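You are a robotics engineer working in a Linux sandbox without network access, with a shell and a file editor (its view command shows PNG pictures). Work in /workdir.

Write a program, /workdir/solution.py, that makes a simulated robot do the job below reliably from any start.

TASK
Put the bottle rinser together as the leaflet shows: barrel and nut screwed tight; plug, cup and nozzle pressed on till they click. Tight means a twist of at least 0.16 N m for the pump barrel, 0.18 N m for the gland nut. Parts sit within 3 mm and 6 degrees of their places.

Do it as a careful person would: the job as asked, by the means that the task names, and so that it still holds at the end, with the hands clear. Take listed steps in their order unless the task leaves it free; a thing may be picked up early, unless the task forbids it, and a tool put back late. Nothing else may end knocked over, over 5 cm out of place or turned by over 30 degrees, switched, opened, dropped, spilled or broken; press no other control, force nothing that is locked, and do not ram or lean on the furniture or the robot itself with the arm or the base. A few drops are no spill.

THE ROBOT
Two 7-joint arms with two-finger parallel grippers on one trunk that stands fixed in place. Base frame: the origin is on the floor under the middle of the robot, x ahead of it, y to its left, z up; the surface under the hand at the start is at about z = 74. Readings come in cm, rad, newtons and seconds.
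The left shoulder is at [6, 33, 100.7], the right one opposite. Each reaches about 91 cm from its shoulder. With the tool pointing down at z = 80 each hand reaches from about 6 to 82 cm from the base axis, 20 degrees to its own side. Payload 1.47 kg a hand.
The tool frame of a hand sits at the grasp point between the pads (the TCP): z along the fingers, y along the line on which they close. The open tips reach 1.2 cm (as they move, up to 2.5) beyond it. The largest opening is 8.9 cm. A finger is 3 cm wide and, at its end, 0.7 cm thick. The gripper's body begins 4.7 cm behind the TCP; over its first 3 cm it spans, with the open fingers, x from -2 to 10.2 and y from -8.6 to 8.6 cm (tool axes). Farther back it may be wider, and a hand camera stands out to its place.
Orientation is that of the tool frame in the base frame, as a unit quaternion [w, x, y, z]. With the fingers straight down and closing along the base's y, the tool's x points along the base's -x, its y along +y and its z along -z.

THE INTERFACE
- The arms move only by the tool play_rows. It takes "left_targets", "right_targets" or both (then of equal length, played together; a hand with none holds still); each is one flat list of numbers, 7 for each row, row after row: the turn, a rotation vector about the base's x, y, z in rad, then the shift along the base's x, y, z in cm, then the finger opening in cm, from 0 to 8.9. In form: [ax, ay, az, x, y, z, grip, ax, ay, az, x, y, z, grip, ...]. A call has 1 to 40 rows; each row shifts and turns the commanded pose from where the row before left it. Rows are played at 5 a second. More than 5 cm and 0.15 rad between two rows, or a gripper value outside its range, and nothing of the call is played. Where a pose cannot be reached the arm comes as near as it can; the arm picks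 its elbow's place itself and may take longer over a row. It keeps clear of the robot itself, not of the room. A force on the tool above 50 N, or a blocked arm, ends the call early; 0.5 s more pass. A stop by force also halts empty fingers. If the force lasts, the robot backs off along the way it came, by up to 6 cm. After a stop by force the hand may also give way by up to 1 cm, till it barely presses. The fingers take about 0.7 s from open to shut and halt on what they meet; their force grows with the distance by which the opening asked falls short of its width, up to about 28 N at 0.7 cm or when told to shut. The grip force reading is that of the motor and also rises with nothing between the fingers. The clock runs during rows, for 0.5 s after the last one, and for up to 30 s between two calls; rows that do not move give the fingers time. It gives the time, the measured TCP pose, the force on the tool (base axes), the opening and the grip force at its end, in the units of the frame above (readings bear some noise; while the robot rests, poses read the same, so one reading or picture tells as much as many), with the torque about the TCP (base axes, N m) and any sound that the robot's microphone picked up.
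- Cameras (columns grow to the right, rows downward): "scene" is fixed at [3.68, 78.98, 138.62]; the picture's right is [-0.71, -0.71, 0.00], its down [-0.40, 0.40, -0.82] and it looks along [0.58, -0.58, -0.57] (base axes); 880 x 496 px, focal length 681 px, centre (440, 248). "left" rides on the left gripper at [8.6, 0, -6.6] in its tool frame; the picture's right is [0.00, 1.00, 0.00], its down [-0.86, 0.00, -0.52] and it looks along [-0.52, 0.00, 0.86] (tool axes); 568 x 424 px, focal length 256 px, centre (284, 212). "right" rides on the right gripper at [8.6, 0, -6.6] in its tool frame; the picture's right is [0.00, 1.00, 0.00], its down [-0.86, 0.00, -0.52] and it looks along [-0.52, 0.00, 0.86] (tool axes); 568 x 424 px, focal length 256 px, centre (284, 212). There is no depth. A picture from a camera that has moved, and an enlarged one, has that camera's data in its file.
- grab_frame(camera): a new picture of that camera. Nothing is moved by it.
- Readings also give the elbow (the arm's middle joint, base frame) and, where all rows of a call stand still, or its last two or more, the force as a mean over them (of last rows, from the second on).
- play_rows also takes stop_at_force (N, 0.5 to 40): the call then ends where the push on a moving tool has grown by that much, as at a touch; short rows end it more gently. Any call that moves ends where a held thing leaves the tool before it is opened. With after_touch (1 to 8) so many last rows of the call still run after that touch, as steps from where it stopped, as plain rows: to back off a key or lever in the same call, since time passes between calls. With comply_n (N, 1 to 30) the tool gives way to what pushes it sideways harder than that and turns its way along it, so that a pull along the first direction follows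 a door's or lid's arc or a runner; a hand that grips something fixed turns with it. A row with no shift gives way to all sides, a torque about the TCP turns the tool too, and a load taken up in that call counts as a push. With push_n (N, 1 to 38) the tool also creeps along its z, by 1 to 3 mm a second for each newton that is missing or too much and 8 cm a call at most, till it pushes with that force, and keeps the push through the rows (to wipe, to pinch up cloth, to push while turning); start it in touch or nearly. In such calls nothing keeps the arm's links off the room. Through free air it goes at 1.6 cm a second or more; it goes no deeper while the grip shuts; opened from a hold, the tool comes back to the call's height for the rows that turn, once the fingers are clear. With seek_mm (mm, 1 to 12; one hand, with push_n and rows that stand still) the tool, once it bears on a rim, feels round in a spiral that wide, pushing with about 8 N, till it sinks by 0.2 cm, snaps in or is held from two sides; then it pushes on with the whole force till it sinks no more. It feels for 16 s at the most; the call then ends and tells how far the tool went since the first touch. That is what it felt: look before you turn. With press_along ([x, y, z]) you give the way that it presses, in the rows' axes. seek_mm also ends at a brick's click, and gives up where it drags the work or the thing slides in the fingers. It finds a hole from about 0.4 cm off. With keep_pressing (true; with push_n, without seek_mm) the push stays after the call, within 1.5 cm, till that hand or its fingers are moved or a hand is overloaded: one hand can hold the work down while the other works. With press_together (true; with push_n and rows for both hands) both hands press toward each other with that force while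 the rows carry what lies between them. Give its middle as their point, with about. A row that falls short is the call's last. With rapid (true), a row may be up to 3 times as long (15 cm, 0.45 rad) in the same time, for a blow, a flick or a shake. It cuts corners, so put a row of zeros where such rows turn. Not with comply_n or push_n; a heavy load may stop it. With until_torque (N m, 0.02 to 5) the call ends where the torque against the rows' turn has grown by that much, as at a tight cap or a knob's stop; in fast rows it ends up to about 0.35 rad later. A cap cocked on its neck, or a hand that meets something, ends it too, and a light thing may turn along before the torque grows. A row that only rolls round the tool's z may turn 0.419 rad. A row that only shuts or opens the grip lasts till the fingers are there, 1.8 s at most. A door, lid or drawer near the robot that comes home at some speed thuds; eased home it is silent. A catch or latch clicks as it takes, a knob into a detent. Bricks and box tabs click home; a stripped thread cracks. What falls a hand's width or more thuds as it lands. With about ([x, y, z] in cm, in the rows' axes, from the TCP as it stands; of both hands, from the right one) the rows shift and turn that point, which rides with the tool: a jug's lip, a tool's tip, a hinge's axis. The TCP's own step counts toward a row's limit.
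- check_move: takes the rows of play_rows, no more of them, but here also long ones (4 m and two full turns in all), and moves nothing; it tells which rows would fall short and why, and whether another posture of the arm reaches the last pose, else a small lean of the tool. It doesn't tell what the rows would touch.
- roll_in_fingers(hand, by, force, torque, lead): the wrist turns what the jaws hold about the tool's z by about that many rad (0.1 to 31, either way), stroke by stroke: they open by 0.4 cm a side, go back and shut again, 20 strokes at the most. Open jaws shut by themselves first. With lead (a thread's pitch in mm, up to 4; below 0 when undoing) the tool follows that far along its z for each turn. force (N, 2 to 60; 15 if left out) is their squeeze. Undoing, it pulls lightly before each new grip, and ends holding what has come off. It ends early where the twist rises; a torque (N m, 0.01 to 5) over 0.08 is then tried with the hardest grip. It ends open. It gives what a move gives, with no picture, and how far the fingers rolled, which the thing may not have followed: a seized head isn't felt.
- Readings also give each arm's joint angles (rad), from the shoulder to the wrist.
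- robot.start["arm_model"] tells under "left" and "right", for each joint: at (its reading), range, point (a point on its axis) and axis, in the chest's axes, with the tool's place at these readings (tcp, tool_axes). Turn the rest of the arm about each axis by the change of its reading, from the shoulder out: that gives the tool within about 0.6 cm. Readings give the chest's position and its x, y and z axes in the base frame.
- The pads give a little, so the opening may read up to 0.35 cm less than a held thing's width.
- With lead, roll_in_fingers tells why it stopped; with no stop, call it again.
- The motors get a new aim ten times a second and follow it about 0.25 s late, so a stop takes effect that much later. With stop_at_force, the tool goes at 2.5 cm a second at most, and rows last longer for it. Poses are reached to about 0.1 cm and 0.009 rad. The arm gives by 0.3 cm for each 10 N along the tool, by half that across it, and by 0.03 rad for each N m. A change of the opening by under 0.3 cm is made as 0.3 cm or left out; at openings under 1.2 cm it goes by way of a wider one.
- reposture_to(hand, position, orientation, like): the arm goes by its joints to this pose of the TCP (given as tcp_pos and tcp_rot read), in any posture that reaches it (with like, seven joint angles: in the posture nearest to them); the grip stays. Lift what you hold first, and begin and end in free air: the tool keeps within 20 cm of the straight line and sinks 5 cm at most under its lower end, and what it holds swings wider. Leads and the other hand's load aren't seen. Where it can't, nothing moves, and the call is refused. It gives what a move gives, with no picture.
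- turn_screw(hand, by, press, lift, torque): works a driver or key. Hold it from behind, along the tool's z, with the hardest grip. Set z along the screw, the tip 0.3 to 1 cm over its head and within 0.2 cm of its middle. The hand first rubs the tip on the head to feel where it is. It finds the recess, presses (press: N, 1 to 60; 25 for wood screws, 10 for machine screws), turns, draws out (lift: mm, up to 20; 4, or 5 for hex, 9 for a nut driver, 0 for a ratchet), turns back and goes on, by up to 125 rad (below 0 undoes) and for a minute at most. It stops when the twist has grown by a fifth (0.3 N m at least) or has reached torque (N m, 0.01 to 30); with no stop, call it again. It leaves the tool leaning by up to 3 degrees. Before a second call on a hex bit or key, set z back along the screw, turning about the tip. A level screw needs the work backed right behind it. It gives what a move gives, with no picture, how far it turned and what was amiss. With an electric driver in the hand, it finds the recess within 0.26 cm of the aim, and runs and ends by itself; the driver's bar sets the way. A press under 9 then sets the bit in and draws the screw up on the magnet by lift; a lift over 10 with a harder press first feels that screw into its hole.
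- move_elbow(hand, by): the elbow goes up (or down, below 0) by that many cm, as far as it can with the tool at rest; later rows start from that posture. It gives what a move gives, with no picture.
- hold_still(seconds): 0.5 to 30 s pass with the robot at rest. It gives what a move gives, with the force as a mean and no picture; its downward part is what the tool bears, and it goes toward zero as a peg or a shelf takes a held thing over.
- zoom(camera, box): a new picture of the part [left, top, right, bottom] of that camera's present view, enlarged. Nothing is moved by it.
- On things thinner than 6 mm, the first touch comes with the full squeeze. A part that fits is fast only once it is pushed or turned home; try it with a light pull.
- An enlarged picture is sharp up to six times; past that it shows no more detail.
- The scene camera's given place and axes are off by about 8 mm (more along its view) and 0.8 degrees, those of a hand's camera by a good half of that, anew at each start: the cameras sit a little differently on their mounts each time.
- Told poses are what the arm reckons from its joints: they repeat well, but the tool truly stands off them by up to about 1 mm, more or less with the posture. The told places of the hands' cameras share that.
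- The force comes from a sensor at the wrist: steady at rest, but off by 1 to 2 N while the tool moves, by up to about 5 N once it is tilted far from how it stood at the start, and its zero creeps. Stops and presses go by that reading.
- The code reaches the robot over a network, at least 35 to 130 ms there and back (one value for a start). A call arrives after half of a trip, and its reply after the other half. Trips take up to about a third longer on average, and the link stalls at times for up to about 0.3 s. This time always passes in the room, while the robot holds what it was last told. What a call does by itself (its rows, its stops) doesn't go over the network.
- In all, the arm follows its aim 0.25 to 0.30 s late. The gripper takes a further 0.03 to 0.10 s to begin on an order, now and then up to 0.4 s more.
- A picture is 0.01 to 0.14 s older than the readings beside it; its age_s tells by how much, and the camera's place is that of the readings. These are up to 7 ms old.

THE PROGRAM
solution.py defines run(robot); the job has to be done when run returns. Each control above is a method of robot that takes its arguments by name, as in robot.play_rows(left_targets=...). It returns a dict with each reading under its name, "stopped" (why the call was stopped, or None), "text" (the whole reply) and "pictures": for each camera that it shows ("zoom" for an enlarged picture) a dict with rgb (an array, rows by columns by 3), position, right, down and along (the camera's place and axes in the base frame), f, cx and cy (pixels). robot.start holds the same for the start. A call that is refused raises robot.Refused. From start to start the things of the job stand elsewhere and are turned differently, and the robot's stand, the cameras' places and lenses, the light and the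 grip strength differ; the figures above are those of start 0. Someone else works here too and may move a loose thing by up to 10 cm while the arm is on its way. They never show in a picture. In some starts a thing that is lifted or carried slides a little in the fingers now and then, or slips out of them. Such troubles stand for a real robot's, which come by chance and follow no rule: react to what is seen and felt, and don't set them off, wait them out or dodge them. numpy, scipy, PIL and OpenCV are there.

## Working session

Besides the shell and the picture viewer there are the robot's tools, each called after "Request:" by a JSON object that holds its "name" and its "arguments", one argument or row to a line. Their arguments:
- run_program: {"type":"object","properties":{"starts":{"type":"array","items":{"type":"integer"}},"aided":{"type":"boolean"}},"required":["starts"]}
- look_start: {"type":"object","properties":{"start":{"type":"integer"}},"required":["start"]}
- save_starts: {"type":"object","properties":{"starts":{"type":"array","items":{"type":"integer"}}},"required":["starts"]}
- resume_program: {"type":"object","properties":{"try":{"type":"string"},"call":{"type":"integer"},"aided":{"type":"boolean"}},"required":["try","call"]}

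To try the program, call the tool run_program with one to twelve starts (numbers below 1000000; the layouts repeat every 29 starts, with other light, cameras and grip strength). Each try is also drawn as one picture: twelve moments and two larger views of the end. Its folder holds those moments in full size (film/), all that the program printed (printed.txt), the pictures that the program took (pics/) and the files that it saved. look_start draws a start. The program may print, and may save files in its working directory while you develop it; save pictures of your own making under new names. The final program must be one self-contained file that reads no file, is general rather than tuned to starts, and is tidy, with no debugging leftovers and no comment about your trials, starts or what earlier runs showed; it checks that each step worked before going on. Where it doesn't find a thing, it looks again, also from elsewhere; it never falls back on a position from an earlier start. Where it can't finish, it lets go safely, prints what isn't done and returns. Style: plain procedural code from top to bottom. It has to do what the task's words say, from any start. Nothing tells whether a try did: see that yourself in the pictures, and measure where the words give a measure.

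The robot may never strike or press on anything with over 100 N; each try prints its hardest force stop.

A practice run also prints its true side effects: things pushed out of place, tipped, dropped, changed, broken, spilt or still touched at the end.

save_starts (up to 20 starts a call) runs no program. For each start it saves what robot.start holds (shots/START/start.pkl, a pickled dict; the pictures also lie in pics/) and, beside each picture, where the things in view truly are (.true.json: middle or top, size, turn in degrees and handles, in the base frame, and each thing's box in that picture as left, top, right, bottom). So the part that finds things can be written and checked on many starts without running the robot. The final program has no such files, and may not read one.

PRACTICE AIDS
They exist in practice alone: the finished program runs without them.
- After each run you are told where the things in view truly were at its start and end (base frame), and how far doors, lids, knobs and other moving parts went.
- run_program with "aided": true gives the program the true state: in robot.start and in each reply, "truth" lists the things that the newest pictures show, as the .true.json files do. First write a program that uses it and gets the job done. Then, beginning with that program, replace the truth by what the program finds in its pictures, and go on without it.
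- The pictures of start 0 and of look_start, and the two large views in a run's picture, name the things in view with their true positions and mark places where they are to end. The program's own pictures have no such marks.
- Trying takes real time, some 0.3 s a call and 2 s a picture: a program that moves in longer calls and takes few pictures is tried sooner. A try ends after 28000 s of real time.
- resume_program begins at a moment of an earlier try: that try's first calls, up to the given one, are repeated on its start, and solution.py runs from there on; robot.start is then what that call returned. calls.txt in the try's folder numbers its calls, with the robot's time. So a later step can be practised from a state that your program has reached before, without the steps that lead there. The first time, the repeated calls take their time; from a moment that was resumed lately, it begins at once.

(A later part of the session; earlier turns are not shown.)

```bash
cd /workdir && cat src/h_job*
```

```text
# ---------------------------------------------------------------- fitting a part

# What guides each part in, then heights of the part's foot over the table: just above the guide,
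# how far it is lowered, below which it has entered, and where it ends up.
SEATS = {"strainer": ("bowl", 1.65, 0.6, 1.02, 0.8), "plug": ("drain", 2.0, 0.9, 1.88, 0.85),
         "seal": ("bowl", 3.6, 3.2, 3.5, 1.35), "barrel": ("bowl", 3.55, 2.5, 3.05, 1.87),
         "ball": ("barrel", 10.0, 9.2, 9.75, 2.9), "spring": ("barrel", 9.7, 6.5, 8.8, 3.15),
         "plunger": ("barrel", 9.7, 7.6, 9.2, 7.68), "bush": ("plunger", 17.5, 8.8, 16.4, 8.76),
         "nut": ("bush", 10.3, 9.45, 9.65, 8.51), "grid": ("nut", 10.0, 5.2, 5.8, 5.45),
         "cup": ("plunger", 17.5, 12.2, 16.4, 12.45), "nozzle": ("plunger", 17.5, 16.2, 17.33, 16.15)}
SCREWED, LEAD, THREAD = ("barrel", "nut"), 0.3, 0.85
ASIDES = [0.075 * np.sqrt(k) * heading(np.pi + 2.4 * (k - 1))[:2] for k in range(11)]


def fitted_pose(name):
    return shifted(rig.bowl, rig.drain + 0.8 * UP if name == "drain" else rig.fitted[name])


def over_seat(name, height):
    return rig.bowl[:3, 3] + (rig.drain if name == "plug" else 0) + height * UP


def stack_top():
    return max([3.2] + [shift[2] + height_of(name) for name, shift in rig.fitted.items() if name != "bowl"])


def align(hand, goal, point, within=0.03):
    """Brings a point of the tool exactly over its place; a hop each time frees the joints."""
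    aim = goal
    for count in range(10):
        go(hand, [shifted(aim, 0.4 * UP), aim][count == 0:], 1.0)
        rest(hand)
        off = (carry(tool_pose(hand), point) - carry(goal, point)) * [1, 1, 0]
        if np.linalg.norm(off) < within + 0.003 * count:
            break
        aim = shifted(rig.aim[hand], (aim - rig.aim[hand])[:3, 3] - 0.4 * off)


def fitting_pose(hand, name):
    """A good pose of the tool with the held part over its seat."""
    held, options, joints = rig.held[hand][1], [], joints_of(hand)
    yaws = [(0, yaw) for yaw in YAWS]
    if name == "plug":
        azimuth = np.arctan2(rig.drain[1], rig.drain[0])
        yaws = [(3 * abs(off) + 0.4 * flip, azimuth + off + flip * np.pi)
                for off in (0, -0.12, 0.12, -0.24, 0.24) for flip in (0, 1)]
    for price, yaw in yaws:
        tool = upright_over(held, over_seat(name, SEATS[name][1]), pointing_down((0, 0, 0), yaw))
        options.append((price + effort(hand, tool), tool))

    def turning(tool):
        posture = posture_for(hand, tool)
        return None if posture is None else 0.05 * abs(posture[6] - joints[6])

    for tool, in cheapest_first(options, turning):
        return tool
    raise Trouble(f"the {hand} hand can't reach the seat of the {name}")


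def see_guide(hand, name):
    """The middle of what guides the held part into its seat."""
    guide = SEATS[name][0]
    pose, others = fitted_pose(guide), things(guide) + [(name, held_pose(hand))]
    if guide == "bowl":
        return pose[:3, 3]
    view = zoom_on(hand, pose[:3, 3] + UP * (height_of(guide) - 0.3), 1.2 + min(radius_of(guide), 2))
    ahead = unit((pose - view.camera)[:3, 3] * [1, 1, 0])
    starts = [(0, (0.2, 0.1, 0.05, 0.03))] + [(k / 10, (0.05, 0.03)) for k in range(-2, 3)]
    fits = [fit(guide, shifted(pose, off * ahead), [view], reaches, (0.2, 0.2) + (1e-4,) * 4, others=others)
            for off, reaches in starts]
    scores = [agreement(guide, seen, view, others) for seen in fits]
    return np.array([*(fits[np.argmax(scores)] if max(scores) > 0.3 else pose)[:2, 3], TABLE])


def hover(hand, name):
    """Holds the part over the rinser and looks at both."""
    tool = fitting_pose(hand, name)
    for _ in range(3):
        before = rig.bowl
        travel(hand, upright_over(rig.held[hand][1], over_seat(name, stack_top() + 5), tool))
        rest(hand)
        see_held(hand)
        if name != "grid":
            see_bowl(hand)
        if np.linalg.norm(rig.bowl - before) < 1.5:
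            break


def has_caught(hand, name):
    """Whether a part that seems to stand too high is on its thread, so that the bowl rises with it."""
    down = rig.aim[hand]
    go(hand, [shifted(down, UP)], 0.4)
    rest(hand)
    view, others = close_up(hand, "bowl", rig.bowl, 0), things("bowl") + [(name, held_pose(hand))]
    poses = [fit("bowl", shifted(rig.bowl, lift * UP), [view], (0.3, 0.15, 0.07), UPRIGHT, others=others)
             for lift in (0, 1)]
    caught = max(poses, key=lambda pose: agreement("bowl", pose, view, others))[2, 3] > TABLE + 0.5
    if caught:
        lower(hand, down, 0.2)
    return caught


def enter(hand, name, aside):
    """Lowers the held part into its seat, this far aside in the tool's axes; tells if it went in."""
    _, entry, bottom, entered, _ = SEATS[name]
    hover(hand, name)
    held = rig.held[hand][1]
    goal = upright_over(held, see_guide(hand, name) + entry * UP, rig.aim[hand])
    goal = shifted(goal, unit(goal[:3, :2].T * [1, 1, 0]).T @ aside)
    go(hand, [shifted(goal, UP * (rig.aim[hand] - goal)[2, 3])])
    if not move(hand, goal, 0.5, stop_at_force=4)["stopped"]:
        align(hand, goal, held[:3, 3])
        move(hand, shifted(rig.aim[hand], UP * (bottom - entry)), 0.25 if entry - bottom < 3 else 0.4,
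             stop_at_force=3)
    rest(hand)
    return held_pose(hand)[2, 3] < TABLE + entered or name in SCREWED and has_caught(hand, name)


def put_on(name, pressed=False):
    """Fetches the part and gets it into its seat; gives the hand, which still holds it."""
    hand, presses = fetch(name), 0
    for aside in ASIDES[:{"cup": 3, "nut": 4 + 3 * rig.mishaps}.get(name)]:
        if enter(hand, name, aside):
            presses += 1
            if not pressed or press(hand, name) or name == "cup" or presses > 2:
                return hand
    raise Trouble(f"the {name} won't go in")


def count_as_fitted(name):
    height = SEATS[name][4] + (THREAD if name in SCREWED else 0)
    rig.fitted[name] = over_seat(name, height) - rig.bowl[:3, 3]


def leave(hand):
    """Lets go of a part that is in its seat."""
    name = rig.held[hand][0]
    count_as_fitted(name)
    release(hand, 2.7 if name == "plug" else openings_for(name)[0], 2)


def unfit(name, why, seen=None):
    """Counts the part as loose again, so that it is looked for and fitted anew."""
    rig.loose[name] = fitted_pose(name) if seen is None else rig.bowl @ seen
    del rig.fitted[name]
    raise Trouble(why)


def inspect(name, guesses):
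    """Looks at a fitted part from two sides; gives its pose against the bowl, if it is there."""
    hand, tools = two_looks(name, shifted(rig.bowl, guesses[0][:3, 3]), 14 + 1.4 * size_of(name))
    views, of_bowl = [], []
    for tool in tools:
        look_from(hand, tool)
        of_bowl.append(see_bowl(hand))
        views.append(close_up(hand, name, shifted(rig.bowl, guesses[0][:3, 3]), 1.5))
    bowl = fit("bowl", rig.bowl, of_bowl, (0.1, 0.05), UPRIGHT, others=things("bowl"))
    rig.bowl, others = frame([*bowl[:2, 3], TABLE]), things(name)
    reaches, slack = (0.25, 0.12, 0.06, 0.04), (0.3, 0.3, 0.4, 0.1, 0.1, 1e-4)
    poses = [fit(name, bowl @ guess, views, reaches, slack, others=others) for guess in guesses]
    upright = fit(name, bowl @ guesses[0], views, reaches[:3], slack[:3] + (1e-4,) * 3, others=others)
    poses += [fit(name, start, views, reaches[2:], slack, others=others)
              for start in (upright, bowl @ guesses[0])]
    scores = [np.mean([agreement(name, pose, view, others) for view in views]) for pose in poses]
    return inverse(bowl) @ poses[np.argmax(scores)] if max(scores) > 0.3 else None


def seat_guesses(name, *heights):
    return [frame(over_seat(name, height) - rig.bowl[:3, 3]) for height in (SEATS[name][4], *heights)]


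def is_seated(name, pose):
    """Whether a pose against the bowl is the part's seat; if so, it is noted."""
    if pose is None:
        return False
    off = pose[:3, 3] - seat_guesses(name)[0][:3, 3]
    leeway = 0.45 if name in rig.clicked else 0.24
    if np.linalg.norm(off[:2]) > leeway or abs(off[2]) > 0.22 or tilt_of(pose) > 0.075:
        return False
    rig.fitted[name] = pose[:3, 3]
    return True


def is_over_seat(name, pose):
    """Whether the part was seen nearly upright in its place, if perhaps too high."""
    return (pose is not None and tilt_of(pose) < 0.2
            and np.linalg.norm((pose - seat_guesses(name)[0])[:2, 3]) < 0.35)


def point_fingers(opening, tips, yaws):
    """Brings the working hand's finger tips just over a place; gives the hand and its pose there."""
    hand = rig.working or "right"
    for yaw in yaws:
        tool = pointing_down(tips + UP * tip_reach(opening), yaw)
        if posture_for(hand, tool) is not None:
            travel(hand, shifted(tool, UP * 1.5), opening)
            align(hand, rig.aim[hand], [0, 0, 2.5], 0.06)
            return hand, tool
    raise Trouble(f"the {hand} hand can't reach into the bowl")


def lay_in(name):
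    """A part that only has to be laid or slid in; a bush that jams is eased down by its flange."""
    if name not in rig.fitted:
        leave(put_on(name))
    for count in range(3):
        pose = inspect(name, seat_guesses(name, SEATS[name][4] + 0.55))
        if is_seated(name, pose):
            return
        if name != "bush" or count == 2 or not is_over_seat(name, pose):
            break
        hand, tool = point_fingers(2.2, carry(rig.bowl @ pose, 0.86 * UP), YAWS[::6] - np.pi / 2)
        move(hand, shifted(tool, UP * (SEATS[name][4] - pose[2, 3])), 0.3, stop_at_force=8)
    unfit(name, f"the {name} doesn't sit right", pose)


def lay_in_seal(name):
    """The seal is dropped over the boss; if it hangs askew, its high side is brushed down.

    Once it is all round the boss, the barrel takes it down the rest of the way.
    """
    if name not in rig.fitted:
        leave(put_on(name))
    askew = [frame(height * UP - 0.11 * way, tipped(rise * UP - 0.55 * way))
             for way in CIRCLE[::3] for height, rise in ((2.69, 0.81), (2.3, 1.4))]
    for count in range(4):
        pose = inspect(name, seat_guesses(name) + askew)
        if pose is None or np.linalg.norm(pose[:2, 3]) > 0.8:
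            break
        if is_seated(name, pose) or count == 3 or points_of(name, pose)[:, 2].max() < 3.3:
            return
        high = -unit(pose[:3, 2] * [1, 1, 0])
        azimuth = np.arctan2(high[1], high[0])
        hand, tool = point_fingers(0, over_seat(name, 3.33) - 2 * high, (azimuth, azimuth + np.pi))
        move(hand, tool, 0.5, stop_at_force=3)
        move(hand, shifted(tool, 1.8 * high), 0.3, stop_at_force=3)
    unfit(name, "the seal is not round the boss", pose)


def look_down_barrel():
    hand = rig.working or "right"
    away = rig.bowl[:3, 3] - shoulder_of(hand)
    tool = pointing_down((0, 0, 0), np.arctan2(away[1], away[0]) + np.pi / 2 * SIDE[hand])
    look_from(hand, shifted(tool, fitted_pose("barrel")[:3, 3] + 21 * UP - (tool @ rig.mount[hand])[:3, 3]))
    return zoom_on(hand, over_seat("barrel", 8), 1.8)


def drop_in(name):
    """The ball and the spring vanish in the barrel, so they are looked for down its bore."""
    if name not in rig.fitted:
        leave(put_on(name))
    view = look_down_barrel()
    if not shows_in_bore(view, name):
        unfit(name, f"the {name} is not in the barrel")


def shows_in_bore(view, name):
    """The ball shows as a grey disc on the red boss, the spring as a bright ring high up."""
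    picture, signs = log_colours(view, 1.5), []

    def colours(radii, height):
        points = fitted_pose("barrel")[:3, 3] + off + np.array(radii)[:, None, None] * CIRCLE
        points[..., 2] = TABLE + height
        return sample(picture, project(view, points))

    for off in np.r_[[0 * UP], 0.1 * CIRCLE[::4], 0.2 * CIRCLE[::2]]:
        if name == "ball":
            redness = [np.median(colours(radii, 3.4) @ [1, -1, 0]) for radii in ((0.3, 0.5), (0.8, 0.9))]
            signs.append((redness[1] - redness[0]) / 0.25)
        else:
            light = colours(np.arange(0.85, 1.2, 0.015), 7.55)[..., 1]
            darkest = np.maximum(np.minimum.accumulate(light), np.minimum.accumulate(light[::-1])[::-1])
            signs.append(np.median((light - darkest).max(axis=0)) / 0.6)
    return max(signs) > 1


# ---------------------------------------------------------------- pressing and screwing

def downward(hand):
    """The way to press; it leans a little, as the arm gives under the load."""
    return (-UP - 0.2 * unit((rig.bowl[:3, 3] - shoulder_of(hand)) * [1, 1, 0])).tolist()


def press(hand, name):
    """Pushes down harder and harder and then eases off; tells whether the part clicked."""
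    idle, clicks = rest(hand)[2], rig.clicks
    for force in (12, 17, 22, 27):
        if rig.clicks == clicks:
            play(hand, still_rows(hand, 5), push_n=force, press_along=downward(hand))
    if rig.clicks > clicks:
        rig.clicked.add(name)
    for _ in range(12):
        load = rest(hand)[2] - idle
        if load < 2.5:
            break
        move(hand, shifted(rig.aim[hand], UP * max(0.03 * load, 0.3)))
    return name in rig.clicked


def press_on(name):
    """A part that has to click; if it didn't in the grip, the finger tips press on its top."""
    if name not in rig.fitted:
        leave(put_on(name, pressed=True))
    for _ in range(3):
        pose = inspect(name, seat_guesses(name, SEATS[name][4] + 0.65))
        if name in rig.clicked and is_seated(name, pose):
            return
        if not is_over_seat(name, pose):
            break
        rig.fitted[name] = pose[:3, 3]
        azimuth = np.arctan2(rig.drain[1], rig.drain[0])
        hand, tool = point_fingers(4.4 if name == "cup" else 0,
                                   carry(rig.bowl @ pose, height_of(name) * UP), (azimuth, azimuth + np.pi))
        move(hand, shifted(tool, -0.4 * UP), 0.3, stop_at_force=3)
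        if not press(hand, name) and is_seated(name, pose):
            rig.clicked.add(name)
    if name in rig.clicked:
        raise Trouble(f"the {name} clicked but isn't seen in its seat")
    unfit(name, f"the {name} did not click in", pose)


def orbit(hand, name, angle, lead=0.0):
    """Rows that take the tool round a fitted part's axis, sinking by the lead at each turn."""
    count, axis = int(abs(angle) / 0.135) + 1, fitted_pose(name)
    return rows_through(hand, [axis @ frame(UP * lead * a / (2 * np.pi), turn(UP * a)) @ inverse(axis)
                               @ rig.aim[hand] for a in angle * np.arange(1, count + 1) / count], 3)


def twist_on(hand, name):
    force = rest(hand)
    lever = (tool_pose(hand) - fitted_pose(name))[:3, 3] / 100
    return rig.reading[hand + "_torque"][2] + np.cross(lever, force)[2]


def tighten(hand, name):
    """Twists the part home while pressing down, so that the table holds the bowl.

    Gives the twist that was reached.
    """
    twists = [twist_on(hand, name)]
    set_grip(hand, 0)
    play(hand, still_rows(hand, 3), push_n=11, press_along=downward(hand))
    for push in [11] * 5 + [13] * 3 + [15] * 2:
        angle = 0.13 if twists[-1] - twists[0] < 0.08 else 0.04
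        play(hand, orbit(hand, name, -angle) + still_rows(hand, 1), push_n=push, press_along=downward(hand))
        twists.append(twist_on(hand, name))
        if twists[-1] - twists[0] > 0.27:
            break
    set_grip(hand, openings_for(name)[0])
    return max(twists) - max(twists[0], twist_on(hand, name))


def turning_pose(hand, name):
    """The tool's pose at the start of a stroke; round the nut it leans, to miss the plunger."""
    held = hold_of(name, -0.32, 0.75, -0.9, 0.45) if name == "nut" else fitting_holds(name)[0][1]
    away = fitted_pose(name)[:3, 3] - shoulder_of(hand)
    yaw = np.arctan2(away[1], away[0]) - np.pi + 2
    return fitted_pose(name) @ frame(axes=turn(UP * yaw)) @ inverse(held)


def see_screwed(hand, name):
    """Measures how high a part stands on its thread."""
    see_bowl(hand)
    pose, others = fitted_pose(name), things(name)
    view = close_up(hand, name, pose)
    poses = [fit(name, shifted(pose, UP * off), [view], (0.2, 0.1, 0.05), (0.1, 0.1, 0.4, 0.02, 0.02, 1e-4),
                 others=others) for off in (0, 0.4, -0.4)]
    scores = [agreement(name, pose, view, others) for pose in poses]
    if max(scores) < 0.3 or tilt_of(poses[np.argmax(scores)]) > 0.1:
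        if rig.fitted[name][2] > SEATS[name][4] + 0.65:
            unfit(name, f"the {name} is not on its thread")
        raise Trouble(f"the {name} isn't seen on its thread")
    rig.fitted[name] = middle_of(name, poses[np.argmax(scores)]) - UP * height_of(name) / 2 - rig.bowl[:3, 3]


def screw_on(name):
    """Runs the part down its thread stroke by stroke, and tightens it."""
    wide, seat = openings_for(name)[0], SEATS[name][4]
    if name not in rig.fitted:
        hand = put_on(name)
        if name == "barrel":
            rig.fitted[name] = (held_pose(hand) - rig.bowl)[:3, 3]
            play(hand, orbit(hand, name, -1.0, LEAD), until_torque=0.08)
        leave(hand)
    hand, stalls = rig.working or "right", 0
    tool = turning_pose(hand, name)
    travel(hand, shifted(tool, UP * (stack_top() + 1 - rig.fitted[name][2])), wide)
    rest(hand)
    see_screwed(hand, name)
    for _ in range(16):
        tool = turning_pose(hand, name)
        if move(hand, tool, 0.5, stop_at_force=5)["stopped"]:
            raise Trouble(f"the fingers met something on their way round the {name}")
        align(hand, tool, carry(inverse(tool), middle_of(name, fitted_pose(name))), 0.05)
        if rig.fitted[name][2] < seat + (0.06, 0.22, 0.3, 0.4)[min(stalls, 3)]:
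            twist = tighten(hand, name)
            if twist > 0.22:
                return see_screwed(hand, name)
            stalls *= twist > 0.1
        else:
            set_grip(hand, 0)
            stopped = play(hand, orbit(hand, name, -4, LEAD), until_torque=0.08)["stopped"]
            stalls = stalls + 1 if stopped else 0
            set_grip(hand, wide)
        turned = turn_vector(tool[:3, :3] @ rig.aim[hand][:3, :3].T)[2]
        play(hand, orbit(hand, name, (turned + 1) % (2 * np.pi) - 1))
        rest(hand)
        see_screwed(hand, name)
    raise Trouble(f"the {name} won't tighten")


# ---------------------------------------------------------------- the job

def begin(robot):
    start = robot.start
    rig.robot, rig.reading = robot, dict(start)
    rig.chest = frame(start["chest position"], np.array(start["chest axes"]).T)
    rig.arms = {hand: {key: np.array(value, float) for key, value in start["arm_model"][hand].items()}
                for hand in HANDS}
    rig.mount, rig.focal, rig.picture_size, rig.aim, rig.aim_weight = {}, {}, {}, {}, {}
    for hand in HANDS:
        picture = start["pictures"][hand]
        camera = camera_pose(picture)
        rig.mount[hand] = inverse(frame(start[hand + "_tcp_pos"], camera[:3, :3] @ CAMERA_AXES.T)) @ camera
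        rig.focal[hand], rig.picture_size[hand] = picture["f"], np.array(picture["rgb"].shape[1::-1])
        reset_aim(hand)
    rig.grip, rig.held, rig.working = dict.fromkeys(HANDS, OPEN), dict.fromkeys(HANDS), None
    rig.loose, rig.fitted, rig.clicked, rig.clicks, rig.surveys = {}, {}, set(), 0, 0
    rig.ground = np.full(MAP_SHAPE, TABLE, np.float32)
    rig.chance, rig.leeway = np.random.default_rng(0), LEEWAY


def get_ready():
    """Looks over the table, calibrates both hand cameras on the bowl and finds everything."""
    for hand in HANDS:
        reposture(hand, parking_pose(hand), posture_for(hand, parking_pose(hand)))
    views = survey()
    find_furniture(views)
    rig.loose["bowl"] = find_bowl(views)
    for hand in ("right", "left"):
        rig.loose["bowl"] = calibrate(hand, rig.loose["bowl"], 4)
        remount(hand, rig.mount[hand], views)
    find_furniture(views)
    find_parts(views)


def find_drain(views):
    places = [shifted(rig.bowl, 5.39 * heading(angle) + 0.8 * UP) for angle in np.arange(0, 6.28, 0.09)]
    others = [("bowl", rig.bowl)]
    scores = [sum(agreement("drain", fit("drain", place, [view], (0.15,), SETTLED), view, others)
                  for view in views[:2]) for place in places]
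    drain = fit("drain", places[np.argmax(scores)], views, (0.2, 0.1, 0.05), SETTLED, others=others)
    if max(agreement("drain", drain, view, others) for view in views) < 0.35:
        raise Trouble("the drain is not seen in the bowl")
    rig.drain = (drain - rig.bowl)[:3, 3] * [1, 1, 0]


def set_up_bowl(name):
    """Brings the bowl to a free place where both hands can work all round it."""
    if name not in rig.fitted:
        hand = fetch(name)
        spots = np.array([(x, y, TABLE) for x in (35, 36, 37, 38) for y in range(-8, 11)])
        room = room_round(spots, name) - 0.1 * np.abs(spots - [37, 1, TABLE]).sum(axis=1)
        put_down(hand, upright_over(rig.held[hand][1], spots[room.argmax()], rig.aim[hand]))
        rig.bowl, rig.fitted[name] = frame([*rig.loose.pop(name)[:2, 3], TABLE]), np.zeros(3)
    for hand in (rig.working, *(other for other in HANDS if other != rig.working)):
        rig.bowl = frame([*calibrate(hand, rig.bowl, 6)[:2, 3], TABLE])
    hand, tools = two_looks(name, rig.bowl, 24)
    views = []
    for tool in tools:
        look_from(hand, tool)
        views.append(see_bowl(hand))
    find_drain(views)


STEPS = (("bowl", set_up_bowl), ("strainer", lay_in), ("plug", press_on), ("seal", lay_in_seal),
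         ("barrel", screw_on), ("ball", drop_in), ("spring", drop_in), ("plunger", lay_in),
         ("bush", lay_in), ("nut", screw_on), ("grid", lay_in), ("cup", press_on), ("nozzle", press_on))


def note_fall(hand):
    """Notes where a part that has left the fingers is to be looked for: in its seat, or below them."""
    name, pose = rig.held[hand][0], held_pose(hand)
    rig.held[hand] = None
    if name != "bowl" and np.linalg.norm((pose[:3, 3] - over_seat(name, 0))[:2]) < 2.5:
        count_as_fitted(name)
    else:
        rig.loose[name] = shifted(pose, UP * (floor_under(pose[:3, 3]) - lowest_of(name, pose)))


def is_carrying(hand):
    return rig.held[hand] and opening_of(hand) > rig.grip[hand] + 0.2


def set_aside(hand):
    """Puts the held part on a free spot; if none is reached, lowers it where it is."""
    name, held = rig.held[hand]
    now = np.arctan2(rig.aim[hand][2, 0], -rig.aim[hand][2, 2])
    places = chain(*(places_for(name, hand, held, lean) for lean in (pitch_of(held), now)))
    for place in islice(places, 0, 5, 4):
        try:
            put_down(hand, place)
        except (Trouble, rig.robot.Refused):
            rest(hand, 1)
            reset_aim(hand)
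        if not is_carrying(hand):
            return
    lower(hand, shifted(rig.aim[hand], UP * (TABLE - lowest_of(name, held_pose(hand)))), 0)


def free_hands():
    """After a mishap: puts down what is still held, lets go and lifts the hand clear."""
    hand = rig.working
    if hand is None:
        return
    rest(hand, 1)
    reset_aim(hand)
    if is_carrying(hand):
        set_aside(hand)
    if rig.held[hand]:
        note_fall(hand)
    if rig.grip[hand] < opening_of(hand) - 0.15:
        set_grip(hand, opening_of(hand) + 1)
    for _ in range(2):
        move(hand, shifted(rig.aim[hand], UP * max(TABLE + 12 - rig.aim[hand][2, 3], 0)), 2)


def persist(step, *arguments):
    """Tries a step again after each mishap; tells whether it was done in the end."""
    for mishaps in range(10):
        rig.mishaps = mishaps
        try:
            step(*arguments)
            return True
        except (Trouble, rig.robot.Refused) as trouble:
            print(trouble)
            free_hands()
            if isinstance(trouble, Lost):
                break
    return False


def run(robot):
    begin(robot)
    left = list(STEPS)
    if persist(get_ready):
        while left and persist(left[0][1], left[0][0]):
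            del left[0]
    if rig.working:
        persist(park, rig.working)
    print("Not fitted: " + ", ".join(name for name, _ in left) if left else "The rinser is together.")
```

```bash
cd /workdir && cat src/f_look* src/g_handle*
```

```text
# ---------------------------------------------------------------- looking round

def close_up(hand, name, pose, spare=0.8):
    return zoom_on(hand, middle_of(name, pose), 1.1 * size_of(name) + spare)


def wide_view(hand):
    """The camera's whole view, put together from four enlarged quarters."""
    half = rig.picture_size[hand] / 2
    boxes = [np.r_[half * corner, half * corner + half] for corner in ((0, 0), (1, 0), (0, 1), (1, 1))]
    tiles = [view_of(hand, call("zoom", camera=hand, box=box.tolist())["pictures"]["zoom"])
             for box in boxes]
    tiles[0].rgb = np.vstack([np.hstack([tile.rgb for tile in tiles[k:k + 2]]) for k in (0, 2)])
    return tiles[0]


def survey():
    """Views of the whole table, each time from another line."""
    x, height = ((57, 26), (42, 30), (61, 27))[rig.surveys % 3]
    rig.surveys += 1
    views = []
    for hand, stops in (("left", (44, 22, 0)), ("right", (-2, -24))):
        for y in stops:
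            look_from(hand, pointing_down([x, y, TABLE + height], SIDE[hand] * np.pi / 2))
            views.append(wide_view(hand))
    return views


def look_pose(hand, point, yaw, pitches, distance):
    """A pose in free air that points the camera at the point, as (price, tool, joints), or None."""
    for price, pitch in enumerate(pitches):
        tool = pointing_down((0, 0, 0), yaw, pitch)
        camera = tool @ rig.mount[hand]
        tool = shifted(tool, point - distance * camera[:3, 2] - camera[:3, 3])
        lift = max(rise_needed(carry(tool, hand_points(OPEN)[::5]), 2), TABLE + 15 - tool[2, 3], 0)
        tool = shifted(tool, lift * UP)
        joints = posture_for(hand, tool) if lift < 9 else None
        if joints is not None and joints[5] > 0.2:
            return 0.2 * price + 0.03 * lift + effort(hand, tool) + awkwardness(joints), tool, joints
    return None


def hidden_share(name, pose, eye):
    points = points_of(name, pose)
    return behind_parts(things(name), points[::len(points) // 40 + 1], eye).mean()


def two_looks(name, pose, distance=25):
    """A hand and two poses of it that show the part freely from two sides."""
    pairs, middle = [], middle_of(name, pose)
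    for hand in HANDS:
        looks = []
        for yaw in YAWS[::2] + rig.chance.uniform(0, 0.5) if SIDE[hand] * middle[1] > -18 else ():
            if look := look_pose(hand, middle, yaw, (0, 0.25, -0.25, -0.45), distance):
                price, tool, joints = look
                price += 2 * hidden_share(name, pose, (tool @ rig.mount[hand])[:3, 3])
                looks.append((price, yaw, joints[6], tool))
        for first, second in permutations(looks, 2):
            turning = abs(first[2] - joints_of(hand)[6]) + abs(second[2] - first[2]) + abs(second[2])
            price = first[0] + second[0] + np.cos(first[1] - second[1]) ** 2 + 0.04 * turning
            pairs.append((price, hand, (first[3], second[3])))
    if not pairs:
        raise Trouble(f"no hand can look at the {name}")
    return min(pairs, key=lambda pair: pair[0])[1:]


def look_from(hand, tool):
    if abs(joints_of(hand)[0]) > 2.5:
        if rig.working not in (None, hand):
            park(rig.working)
        park(hand)
    travel(hand, tool, OPEN)
    rest(hand)


def taken_by_other(name, pose, claimed):
    """Whether a sighting is only another part, whose place is known."""
    middle = middle_of(name, pose)
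    return any(np.linalg.norm(middle - middle_of(other, place)) < max(1.2, 0.4 * size_of(other))
               for other, place in claimed if other not in (name, "bowl"))


def find_parts(views):
    """Notes where the parts that aren't fitted lie, and other places where they might."""
    wanted = [name for name in COLOURS if name not in rig.fitted and name != "bowl"]
    before, rig.loose = rig.loose, {name: pose for name, pose in rig.loose.items() if name == "bowl"}
    rig.guesses = {name: [] for name in COLOURS}
    for names in ([name for name in wanted if name != "ball"], {"ball"} & set(wanted)):
        found = [(score * (1.4 if np.linalg.norm((pose - before.get(name, 0))[:2, 3]) < 1.5 else 1),
                  name, pose) for name in names for score, pose in locate(name, views)]
        for score, name, pose in sorted(found, key=lambda sighting: -sighting[0]):
            if name not in rig.loose and not taken_by_other(name, pose, things()):
                rig.loose[name] = pose
            else:
                rig.guesses[name].append(pose)


def find_bowl(views):
    """The bowl's pose from the outline of its colour."""
    sightings = sightings_of("bowl", views)
    if not sightings:
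        raise Trouble("the bowl is not in sight")
    return frame([*sightings[0][1][:2], TABLE])


def take_stock():
    """Looks over the whole table, and into the bowl, for the loose parts."""
    views = survey()
    if "bowl" in rig.fitted:
        hand, tools = two_looks("bowl", rig.bowl, 22)
        for tool in tools:
            look_from(hand, tool)
            views.append(see_bowl(hand))
    else:
        rig.loose["bowl"] = fit("bowl", find_bowl(views), views, (0.6, 0.3, 0.12), (1, 1) + (1e-4,) * 4)
    find_parts(views)


def tell_from_nozzle(found, views):
    """The plug looks much like the nozzle; a place is left to the one that fits it better."""
    rivals = locate("nozzle", views)
    for score, pose in found:
        same = [rival for rival in rivals if taken_by_other("plug", pose, [("nozzle", rival[1])])]
        if score > 0.3 and same and same[0][0] > score:
            rig.loose["nozzle"] = same[0][1]
        elif score > 0.3 and taken_by_other("plug", pose, [t for t in things() if t[0] == "nozzle"]):
            del rig.loose["nozzle"]


def neighbours_of(name, pose):
    """The other loose parts within a finger's length of this place."""
    middle = middle_of(name, pose)
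    return [other for other, place in rig.loose.items() if other != name
            and np.linalg.norm(middle_of(other, place) - middle) < 3 + size_of(name) + size_of(other)]


def seen_on_rinser(name, guess, views):
    """A part that hangs over its seat, as a list of one (score, pose) or of none."""
    others = things(name)
    pose = fit(name, guess, views, (0.25, 0.12, 0.06), FREE, others=others)
    score = np.mean([agreement(name, pose, view, others) for view in views])
    coloured = all(any((planes[:, :3] @ middle_of(name, pose) - planes[:, 3]).max() < 0.3
                       for planes in outlines_in(view, COLOURS[name], finger_mask(view))) for view in views)
    return [(score, pose)] if coloured and score > 0.38 and name != "spring" else []


def look_closely(name, guess):
    """Two close views of a place; gives them if they show the part, and notes its pose."""
    enough = 0.5 if name == "spring" else 0.3
    for _ in range(2):
        try:
            hand, tools = two_looks(name, guess)
        except Trouble:
            return None
        views = []
        for tool in tools:
            look_from(hand, tool)
            views.append(close_up(hand, name, guess, 2.2))
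        found = locate(name, views)
        if name == "plug":
            tell_from_nozzle(found, views)
        found = [(score, pose) for score, pose in found if not taken_by_other(name, pose, things())]
        if "bowl" in rig.fitted and np.linalg.norm((guess - rig.bowl)[:2, 3]) < 1.5:
            found += seen_on_rinser(name, guess, views)
        elif name == "barrel":
            pose = fit(name, guess, views, (0.25, 0.12, 0.06), SETTLED if tilt_of(guess) < 0.02 else FREE)
            score = min(agreement(name, pose, view) for view in views)
            if score > 0.45 and not taken_by_other(name, pose, things()):
                found.append((score, pose))
        if not found:
            return None
        for score, pose in found:
            if np.linalg.norm(middle_of(name, pose) - middle_of(name, guess)) < 2.2 and score > enough:
                rig.loose[name] = pose
                return views
        guess = found[0][1]
    return None


def doubt(name):
    """After repeated mishaps: looks whether the part's neighbours, or the part, are elsewhere."""
    noted = rig.loose[name]
    for other in neighbours_of(name, noted):
        if other in rig.loose:
            look_closely(other, rig.loose[other])
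    if rig.mishaps > 3 and any(look_closely(name, guess) for guess in rig.guesses[name][:2]):
        rig.guesses[name] = [noted]


def seek(name):
    """Close views of a loose part, wherever it has got to.

    The spring glitters as the ball does, so its place has to be known before the ball is sought.
    """
    for surveys_left in (3, 2, 1, 0):
        if name == "ball":
            seek("spring")
        guesses = [rig.loose[name]] if name in rig.loose else []
        for guess in guesses + (rig.guesses[name][:2] if surveys_left < 3 else []):
            if views := look_closely(name, guess):
                return views
        if surveys_left:
            take_stock()
    raise Lost(f"the {name} is nowhere to be seen")


def see_bowl(hand):
    """Refits the bowl to a new picture from where the hand is."""
    others = things("bowl") + ([(rig.held[hand][0], held_pose(hand))] if rig.held[hand] else [])
    view = close_up(hand, "bowl", rig.bowl, 0)
    bowl = fit("bowl", rig.bowl, [view], (0.4, 0.2, 0.1, 0.05), UPRIGHT, others=others)
    if agreement("bowl", bowl, view, others) < 0.25:
        wide = zoom_on(hand, rig.bowl[:3, 3], 40)
        bowl = fit("bowl", find_bowl([wide]), [wide], (0.8, 0.4, 0.2, 0.1), UPRIGHT)
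        if agreement("bowl", bowl, wide) < 0.25 or np.linalg.norm(bowl - rig.bowl) > 12:
            raise Trouble("the bowl is not where it was")
    rig.bowl = frame([*bowl[:2, 3], TABLE])
    return view


# ---------------------------------------------------------------- calibrating the hand cameras

def calibration_views(hand, bowl, count):
    middle, looks = middle_of("bowl", bowl), []
    for index, yaw in enumerate(YAWS):
        pitches = ((0, -0.25, -0.45), (-0.25, 0, -0.45), (0.3, 0, -0.25))[index % 3]
        if look := look_pose(hand, middle, yaw, pitches, (24, 31)[index % 2]):
            looks.append(look)
    looks.sort(key=lambda look: look[2][6] * np.sign(-joints_of(hand)[6] or 1))
    if len(looks) < 3:
        raise Trouble(f"the {hand} hand can't look at the bowl")
    views = []
    for index in np.unique(np.linspace(0, len(looks) - 1, count).round().astype(int)):
        look_from(hand, looks[index][1])
        views.append(close_up(hand, "bowl", bowl, 1.5))
    return views


def remount(hand, mount, views):
    rig.mount[hand] = mount
    for view in views:
        view.camera = view.tool @ rig.mount[view.hand]


def calibrate(hand, bowl, count):
    """Finds how the camera truly sits on the hand from views of the bowl; gives the bowl's pose."""
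    views, mount = calibration_views(hand, bowl, count), rig.mount[hand]
    slopes, places = [[0, 0, 0, 0, 0, 3], *(0.03 * np.eye(6)[:3])], [3 * TABLE, 0, 0, 0]
    for view in views:
        for _, middle, _, _ in sightings_of("bowl", [view])[:1]:
            alone = fit("bowl", pose_from("bowl", middle, UP), [view], (0.5, 0.25, 0.1), UPRIGHT)
            slopes += np.c_[-view.camera[:3, :3], np.eye(3)].tolist()
            places += alone[:3, 3].tolist()
    rough = np.linalg.lstsq(np.array(slopes), np.array(places), rcond=None)[0]
    total = np.r_[rough[:3], 0, 0, 0, rough[3:] - [*rough[3:5], TABLE]]
    slack = np.array([0.6, 0.6, 0.6, 0.01, 0.01, 0.01, 1, 1, 0.02])
    for reach in np.repeat([0.5, 0.25, 0.12, 0.06, 0.05], 2):
        remount(hand, mount @ nudge(total[:6]), views)
        bowl = frame([*rough[3:5], TABLE] + total[6:])
        matches = []
        for view in views:
            points, directions = edges_in(view, "bowl", bowl)
            ways, misses, strengths = match_edges(view, points, directions, reach)
            matches.append((np.c_[-motion_slopes(points, ways, view.camera), ways], misses, strengths))
        total += robust_step(*map(np.concatenate, zip(*matches)), reach, slack, total)
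    if min(agreement("bowl", bowl, view) for view in views) < 0.35:
        rig.mount[hand] = mount
        raise Trouble(f"the {hand} camera's views of the bowl don't agree")
    return bowl


# ---------------------------------------------------------------- taking and putting down

# Width between the pads, height of the gripped point, its depth behind the finger tips, and
# the tool's pitches against the part with which it can be fitted.
GRIPS = {"bowl": (2.18, 2.4, 0.8, (0, 0.2)), "strainer": (5.39, 1.6, 0.8, (0, 0.25, -0.25)),
         "plug": (1.8, 1.55, 0.55, (0,)), "seal": (0.66, 0.25, 0.15, (0.6, 0.75)),
         "barrel": (3.42, 4.7, 1.5, (0,)), "ball": (1.4, 0.7, 0.45, (0,)),
         "spring": (2.15, 3.75, 0.75, (0,)), "plunger": (0.89, 7.8, 1.6, (0, 0.25, -0.25, 0.45)),
         "bush": (1.81, 1.75, 0.45, (0,)), "nut": (4.2, 1.2, 0.4, (0,)),
         "grid": (5.5, 1.75, 0.33, (-0.65,)), "cup": (5.4, 3.1, 0.5, (0, 0.2)),
         "nozzle": (1.7, 1.1, 0.6, (0,))}
# Heights at which a part may be gripped just to turn it over or to bring it nearer.
SPARE_LEVELS = {"strainer": (1.2, 2.0), "plug": (1.5, 2.05), "seal": (), "barrel": (3.75, 5.0),
                "ball": (0.7,), "spring": (2.25, 3.3), "plunger": (5.8,), "bush": (1.6, 1.95),
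                "nut": (0.8, 1.3), "grid": (1.75,), "cup": (3.05,), "nozzle": (0.9, 1.55), "bowl": ()}
SQUEEZED_TO = {"spring": 1.8}
MOST_LEAN = 1.02
LEEWAY = 1.2


def hold_of(name, pitch, level, aside, depth):
    """The part's pose in the tool frame when the pads take it across its axis."""
    axes = pointing_down((0, 0, 0), 0, pitch)[:3, :3].T
    return frame([aside, 0, tip_reach(GRIPS[name][0]) - depth], axes) @ frame(-level * UP)


def pitch_of(held):
    return np.arctan2(held[0, 2], -held[2, 2])


def wall_hold(pitch, side, depth):
    """The seal stays round only if it is held by its wall; a finger's corner fits into its hole."""
    corner = frame([-1.5, 0, tip_reach(GRIPS["seal"][0])], pointing_down((0, 0, 0), 0, pitch)[:3, :3].T)
    return corner @ frame([-depth / np.tan(2 * pitch), 1.46 * side, depth - height_of("seal")])


def fitting_holds(name):
    """Holds with which the part can be fitted, as (price, held); the best one comes first."""
    _, level, depth, pitches = GRIPS[name]
    if name == "seal":
        return [(0, wall_hold(pitch, side, level + depth)) for pitch in pitches for side in (-1, 1)]
    asides = {"grid": (0.9,), "plug": (0,), "ball": (0, 0.6, -0.6, 1, -1)}.get(name, (0, 0.6, -0.6))
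    return [(abs(pitch) + abs(aside) + 5 * higher, hold_of(name, pitch, level, aside, depth - higher))
            for pitch in pitches for aside in asides for higher in (0, 0.1)]


def spare_holds(name, pitches):
    return [(0.3 * index + 0.4 * abs(aside) + 0.5 * (0.9 - depth), hold_of(name, pitch, level, aside, depth))
            for index, level in enumerate(SPARE_LEVELS[name]) for pitch in pitches
            for aside in (0, -0.65, 0.65, -1.05, 1.05) for depth in (0.9, 0.5, 0.22)]
< truncated lines 324-339 >
...tool):
    return dip_of(name, pose, tool) < 0.05


def grasps_of(name, pose, holds):
    """Yields the ways to take a part with one of these holds as (hand, held, tool), best first."""
    level = turn(UP * np.arctan2(pose[1, 2], pose[0, 2])) @ turn([0, tilt_of(pose), 0])
    spun = [frame(pose[:3, 3], level @ turn(UP * spin)) for spin in YAWS]
    points, options = np.r_[obstacles(name), points_of(name, pose)], []
    for price, held in holds:
        for tool in np.array(spun) @ inverse(held):
            lean, roll = np.arccos(np.clip(-tool[2, 2], -1, 1)), abs(tool[2, 1])
            if lean < MOST_LEAN and roll < 0.55 and stays_up(name, pose, tool):
                options += [(price + 0.4 * lean + roll + effort(hand, tool), hand, held, tool)
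                            for hand in HANDS if within_reach(hand, tool)]
    return cheapest_first(options, lambda hand, _, tool: tightness(hand, tool, openings_for(name), points))


def room_round(spots, name):
    """How far the part would be from the boards and the other parts at these spots, up to 6 cm."""
    rims = [carry(pose, line_edges(rim_of(board))[0]) for board, pose in rig.boards.items()]
    points = np.concatenate(rims + [obstacles(name)[::3]])
    gaps = np.linalg.norm(spots[:, None, :2] - points[:, :2], axis=2).min(axis=1)
    return np.minimum(gaps - size_of(name), 6)


def free_spots(name, hand):
    """Two places on the bare table in front of the hand, well away from everything."""
    spots = np.array([(x, y * SIDE[hand], TABLE) for x in (34, 37, 40, 43) for y in range(2, 32, 2)])
    room = room_round(spots, name)
    score = room - 0.05 * np.abs(spots[:, :2] - [40, 20 * SIDE[hand]]).sum(axis=1)
    return [spots[index] for index in np.argsort(-score)[:4:3] if room[index] > 1]


def places_for(name, hand, held, lean):
    """Yields tool poses of this lean that put the held part on a free spot, best first."""
    points, options = obstacles(name), []
    level = pointing_down((0, 0, 0), 0, lean)
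    dip = dip_of(name, level @ held, level)
    if abs(lean) > MOST_LEAN or dip > 0.7:
        return iter(())
    for index, spot in enumerate(free_spots(name, hand)):
        for yaw in YAWS:
            tool = pointing_down((0, 0, 0), yaw, lean)
            below = [*middle_of(name, tool @ held)[:2], lowest_of(name, tool @ held) - dip]
            tool = shifted(tool, spot - below)
            options.append((0.5 * index + effort(hand, tool), tool))
    found = cheapest_first(options, lambda tool: tightness(hand, tool, openings_for(name), points))
    return (tool for tool, in found)


def plan_standing(name, pose):
    """A grasp of the part and a pose that then stands it on a free spot, or None."""
    pitches = (0, 0.25, -0.25, 0.45, -0.45, 0.62, -0.62, 0.8, -0.8, 0.96, -0.96)
    holds = [(price + 0.3 * abs(pitch_of(held)), held) for price, held in spare_holds(name, pitches)
             if stays_up(name, np.eye(4), inverse(held))]
    for hand, held, tool in islice(grasps_of(name, pose, fitting_holds(name) + holds), 12):
        for place in places_for(name, hand, held, pitch_of(held)):
            return hand, held, tool, place
    return None


def laying_leans(name, held, tilt):
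    """The tool's leans at which it can set the part down with this tilt."""
    leans = [(pitch_of(held) + sign * tilt + np.pi) % (2 * np.pi) - np.pi for sign in (-1, 1)]
    tools = {lean: pointing_down((0, 0, 0), 0, lean) for lean in leans if abs(lean) < MOST_LEAN}
    return [lean for lean, tool in tools.items() if stays_up(name, tool @ held, tool)]


def plan_laying(name, pose):
    """A grasp of the part and a pose that lays it down so that it can be stood up next.

    A part that stands on its head is at least tilted so far that it settles on its side.
    """
    tilt = tilt_of(pose)
    pitches = [sign * tilt + lean for sign in (-1, 1) for lean in (0, 0.3, -0.3, 0.6, -0.6, 0.95, -0.95)]
    for lying in [tilt] if 0.8 < tilt < 1.9 else (np.pi / 2, 1.9, 2.2):
        holds = [hold for hold in spare_holds(name, pitches) if laying_leans(name, hold[1], lying)]
        for hand, held, tool in islice(grasps_of(name, pose, holds), 30):
            for lean in laying_leans(name, held, lying):
                for place in islice(places_for(name, hand, held, lean), 0, 24, 3):
                    if tilt > 1.9 or plan_standing(name, place @ held):
                        return hand, held, tool, place
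    return None


def held_pose(hand):
    return tool_pose(hand) @ rig.held[hand][1]


def is_gripped(hand, name):
    """Whether the fingers stand as far apart as they do on this part; the cup gives a little."""
    expected = GRIPS[name][0] - (0.35 if name == "cup" else 0.1)
    return abs(opening_of(hand) - expected) < (0.2 if name == "spring" else 0.4)


def refit_held(hand):
    """Refits the pose of the part between the pads to a new picture; tells whether it is seen.

    One picture says little about distance, so unless the part has clearly slid or swung round,
    it is moved only across the line of sight.
    """
    name, held = rig.held[hand]
    view = close_up(hand, name, shifted(held_pose(hand), -0.3 * UP), 1)
    pose, gripped = view.tool @ held, carry(view.tool, [0, 0, tip_reach(GRIPS[name][0]) - 0.4])
    sight, across = unit(gripped - view.camera[:3, 3]), view.tool[:3, 1]
    basis = frame(gripped, np.c_[np.cross(across, sight), across, sight])

    def refitted(start, swing=1e-4):
        slack = (0.1, 0.05, 0.3 if name == "seal" else 1e-4, 1e-4, swing, 1e-4)
        return start if name == "spring" else fit(name, start, [view], (0.1, 0.05, 0.03), slack, basis)

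    options = [(0, refitted(pose))]
    if name == "seal":
        options += [(0, refitted(shifted(pose, 0.15 * k * basis[:3, 0]))) for k in (-3, -2, -1, 1, 2)]
    for slide in np.arange(-0.55, GRIPS[name][2] + 0.9, 0.17) if name != "seal" else ():
        slid = fit(name, shifted(pose, -slide * UP), [view], (0.1, 0.05, 0.03), SLIDING)
        if abs(slid[2, 3] - pose[2, 3]) > 0.15:
            options.append((0.04, refitted(slid)))
    for swing in (0, 0.15, -0.15) if name not in ("spring", "seal") else ():
        start = basis @ frame(axes=turn([0, swing, 0])) @ inverse(basis) @ pose
        swung = refitted(start, 0.1)
        angle = np.linalg.norm(difference(swung, pose)[:3])
        if angle > 0.02:
            options.append((0.06 + 0.4 * angle, swung))
        for slide in (0, 0.4) if name != "plug" else ():
            both = fit(name, shifted(start, -slide * UP), [view], (0.3, 0.15, 0.07, 0.04, 0.03),
                       (0.5, 0.1, 0.5, 1e-4, 0.2, 1e-4), basis)
            options.append((0.08 if np.linalg.norm(difference(both, pose)[:3]) > 0.055 else 0.3, both))
    score, pose = max(((agreement(name, option, view) - doubt, option) for doubt, option in options),
                      key=lambda option: option[0])
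    if score > 0.25:
        rig.held[hand] = name, inverse(view.tool) @ pose
    return score > 0.25 or name == "spring"


def is_held(hand):
    """Whether the part is between the pads as it should be."""
    name = rig.held[hand][0]
    return is_gripped(hand, name) and (name in ("bowl", "ball", "cup") or refit_held(hand))


def see_held(hand):
    if not is_held(hand):
        raise Trouble(f"the {rig.held[hand][0]} is not held as it should be")


def take(name, hand, held, tool, views):
    """Grips a loose part and lifts it a little."""
    pose, (wide, shut) = rig.loose[name], openings_for(name)
    top = points_of(name, pose)[:, 2].max() if name != "bowl" else TABLE + 6
    back = approach_of(tool) * np.clip(top + 2 - carry(tool, hand_points(round(shut, 1)))[:, 2].min(), 2, 7)
    travel(hand, shifted(tool, back), min(wide + 2, OPEN))
    rest(hand)
    if name not in ("spring", "ball"):
        view, others = close_up(hand, name, pose), things(name)
        again = fit(name, pose, views + [view], (0.12, 0.06), SETTLED if tilt_of(pose) < 0.02 else FREE,
                    others=others)
        if agreement(name, again, view, others) < 0.35:
            across = (0.15, 0.15) + (1e-4,) * 4
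            again = fit(name, again, [view], (0.2, 0.1, 0.05), across, view.camera, others)
        if agreement(name, again, view, others) > 0.19:
            tool, pose = again @ inverse(pose) @ tool, again
        elif rig.mishaps % 4 < 3:
            raise Trouble(f"the {name} is no longer where it was")
    rig.grip[hand] = wide
    go(hand, [shifted(tool, back)] * 3)
    move(hand, tool, 1.0, stop_at_force=6)
    rest(hand)
    if np.linalg.norm((tool_pose(hand) - tool)[:3, 3]) > 0.45:
        raise Trouble(f"the fingers met something on their way to the {name}")
    truly = inverse(tool_pose(hand)) @ pose
    set_grip(hand, SQUEEZED_TO.get(name, 0))
    if not is_gripped(hand, name):
        raise Trouble(f"the fingers did not close on the {name}")
    rig.held[hand] = name, shifted(truly, (held - truly)[:3] @ [0, 0, GRIPS[name][1], 1] * [0, 1, 0])
    del rig.loose[name]
    go(hand, [shifted(rig.aim[hand], 2.5 * approach_of(tool))], 0.7)
    rest(hand)
    see_held(hand)


def release(hand, opening, lift):
    """Lets the part go, first only loosely so that the pads still guide it, and draws back."""
    name = rig.held[hand][0]
    rig.held[hand] = None
    if name != "seal":
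        set_grip(hand, max(GRIPS[name][0], opening_of(hand)) + 0.4)
    set_grip(hand, max(opening, opening_of(hand) + 0.4))
    go(hand, [shifted(rig.aim[hand], lift * approach_of(rig.aim[hand]))], 1.5)


def lower(hand, goal, beyond):
    """Goes down to the goal and a little beyond it, till the tool touches something."""
    if not move(hand, shifted(goal, 0.7 * UP), 0.5, stop_at_force=3)["stopped"]:
        move(hand, shifted(goal, -beyond * UP), 0.2, stop_at_force=2.5)
    rest(hand)


def put_down(hand, place):
    """Sets the held part on the table from about this pose of the tool."""
    name = rig.held[hand][0]
    travel(hand, shifted(place, 2.5 * UP))
    rest(hand)
    beyond = 0.3 if is_held(hand) else 1.2
    held = rig.held[hand][1]
    if tilt_of(place @ held) < 0.3:
        place = upright_over(held, (place @ held)[:3, 3], place)
    lower(hand, shifted(place, UP * (TABLE - lowest_of(name, place @ held))), beyond)
    rig.loose[name] = shifted(held_pose(hand), UP * (TABLE - lowest_of(name, held_pose(hand))))
    release(hand, openings_for(name)[0] + (0.6 if name != "seal" else 0), 3)


def upright_over(held, target, like):
    """The tool pose nearest to the given one that holds the part upright with its foot there."""
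    tool = frame(axes=tipped((like @ held)[:3, 2]).T @ like[:3, :3])
    return shifted(tool, target - (tool @ held)[:3, 3])


def shift_seal(pose):
    """Takes the seal round its outside, too lightly to squash it, and sets it down a little aside."""
    points, middle = obstacles("seal"), middle_of("seal", pose)
    start = np.array([*middle[:2], lowest_of("seal", pose)])
    spots = start + 4.5 * CIRCLE
    floors = floor_under(spots[:, None] + np.r_[2.2 * CIRCLE, CIRCLE])
    room = np.linalg.norm(spots[:, None, :2] - points[:, :2], axis=2).min(axis=1, initial=6)
    best = np.argmax(room - 5 * np.ptp(floors, axis=1) - abs(floors.max(axis=1) - start[2]))
    end = np.array([*spots[best, :2], floors[best].max()])
    tools = [pointing_down(start + UP * (tip_reach(3.5) + 0.05), yaw) for yaw in YAWS]
    options = [(effort(hand, tool), hand, tool) for hand in HANDS for tool in tools]
    for hand, tool in cheapest_first(options, lambda hand, tool: tightness(hand, tool, (4.6, 3.5), points)):
        travel(hand, shifted(tool, 2.5 * UP), 4.6)
        lower(hand, tool, 0)
        set_grip(hand, 3.42)
        over = shifted(tool, UP * (max(end[2] - start[2], 0) + 1.1))
        play(hand, rows_through(hand, [over, shifted(over, (end - start) * [1, 1, 0])], 0.8))
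        lower(hand, shifted(rig.aim[hand], UP * (end[2] - start[2] + tool[2, 3] - rig.aim[hand][2, 3])), -0.1)
        set_grip(hand, 4.6)
        rig.loose["seal"] = frame([*rig.aim[hand][:2, 3], end[2]])
        rise(hand, rig.aim[hand][2, 3] + 3)
        return True
    return False


def lift_out(name, pose):
    """Takes a part that lies hemmed in by its two ends, and lays it on a free spot."""
    length, points = height_of(name), obstacles(name)
    openings, azimuth = (min(length + 1, OPEN), length), np.arctan2(pose[1, 2], pose[0, 2])
    middle = [*middle_of(name, pose)[:2], lowest_of(name, pose) + 0.3 + tip_reach(length)]
    tools = [pointing_down(middle, azimuth + side * np.pi / 2) @ frame([aside, 0, 0])
             for side in (-1, 1) for aside in (0, 0.6, -0.6, 1.1, -1.1)]
    options = [(effort(hand, tool) + np.linalg.norm(tool[:3, 3] - middle), hand, tool)
               for hand in HANDS for tool in tools if abs(pose[2, 2]) < 0.6 and length < OPEN]
    for hand, tool in cheapest_first(options, lambda hand, tool: tightness(hand, tool, openings, points)):
        for place in places_for(name, hand, inverse(tool) @ pose, 0):
            travel(hand, shifted(tool, 7 * UP), openings[0])
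            lower(hand, tool, 0)
            set_grip(hand, length - 0.5)
            rig.held[hand] = name, inverse(tool) @ rig.loose.pop(name)
            put_down(hand, place)
            return True
    return False


def move_part(name, views):
    """Gets a loose part to a better place or pose; tells whether the fingers could get at it."""
    pose = rig.loose[name]
    if name == "seal":
        return shift_seal(pose)
    plan = plan_standing(name, pose) or plan_laying(name, pose)
    if plan is None:
        return lift_out(name, pose)
    take(name, *plan[:3], views)
    put_down(plan[0], plan[3])
    return True


def make_room(name):
    """Moves the nearest neighbour of a hemmed-in part away; tells whether one could be moved."""
    middle = middle_of(name, rig.loose[name])
    gaps = {other: np.linalg.norm(points_of(other, rig.loose[other]) - middle, axis=1).min()
            for other in neighbours_of(name, rig.loose[name])}
    return any(move_part(other, seek(other)) for other in sorted(gaps, key=gaps.get))


def move_narrowly(name, views):
    """A last resort for a hemmed-in part: the fingers open barely wider than it is."""
    rig.leeway = 0.4
    try:
        return move_part(name, views)
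    finally:
        rig.leeway = LEEWAY


def fetch(name):
    """Gets the part into a hand, ready to be fitted; stands it up or frees it first if it has to."""
    if rig.mishaps in (2, 4, 7) and name in rig.loose:
        doubt(name)
    for _ in range(6):
        views = seek(name)
        for hand, held, tool in grasps_of(name, rig.loose[name], fitting_holds(name)):
            take(name, hand, held, tool, views)
            return hand
        if not (move_part(name, views) or make_room(name) or move_narrowly(name, views)):
            raise Trouble(f"the fingers can't get at the {name}")
    raise Trouble(f"the {name} won't come to lie as it should")
```

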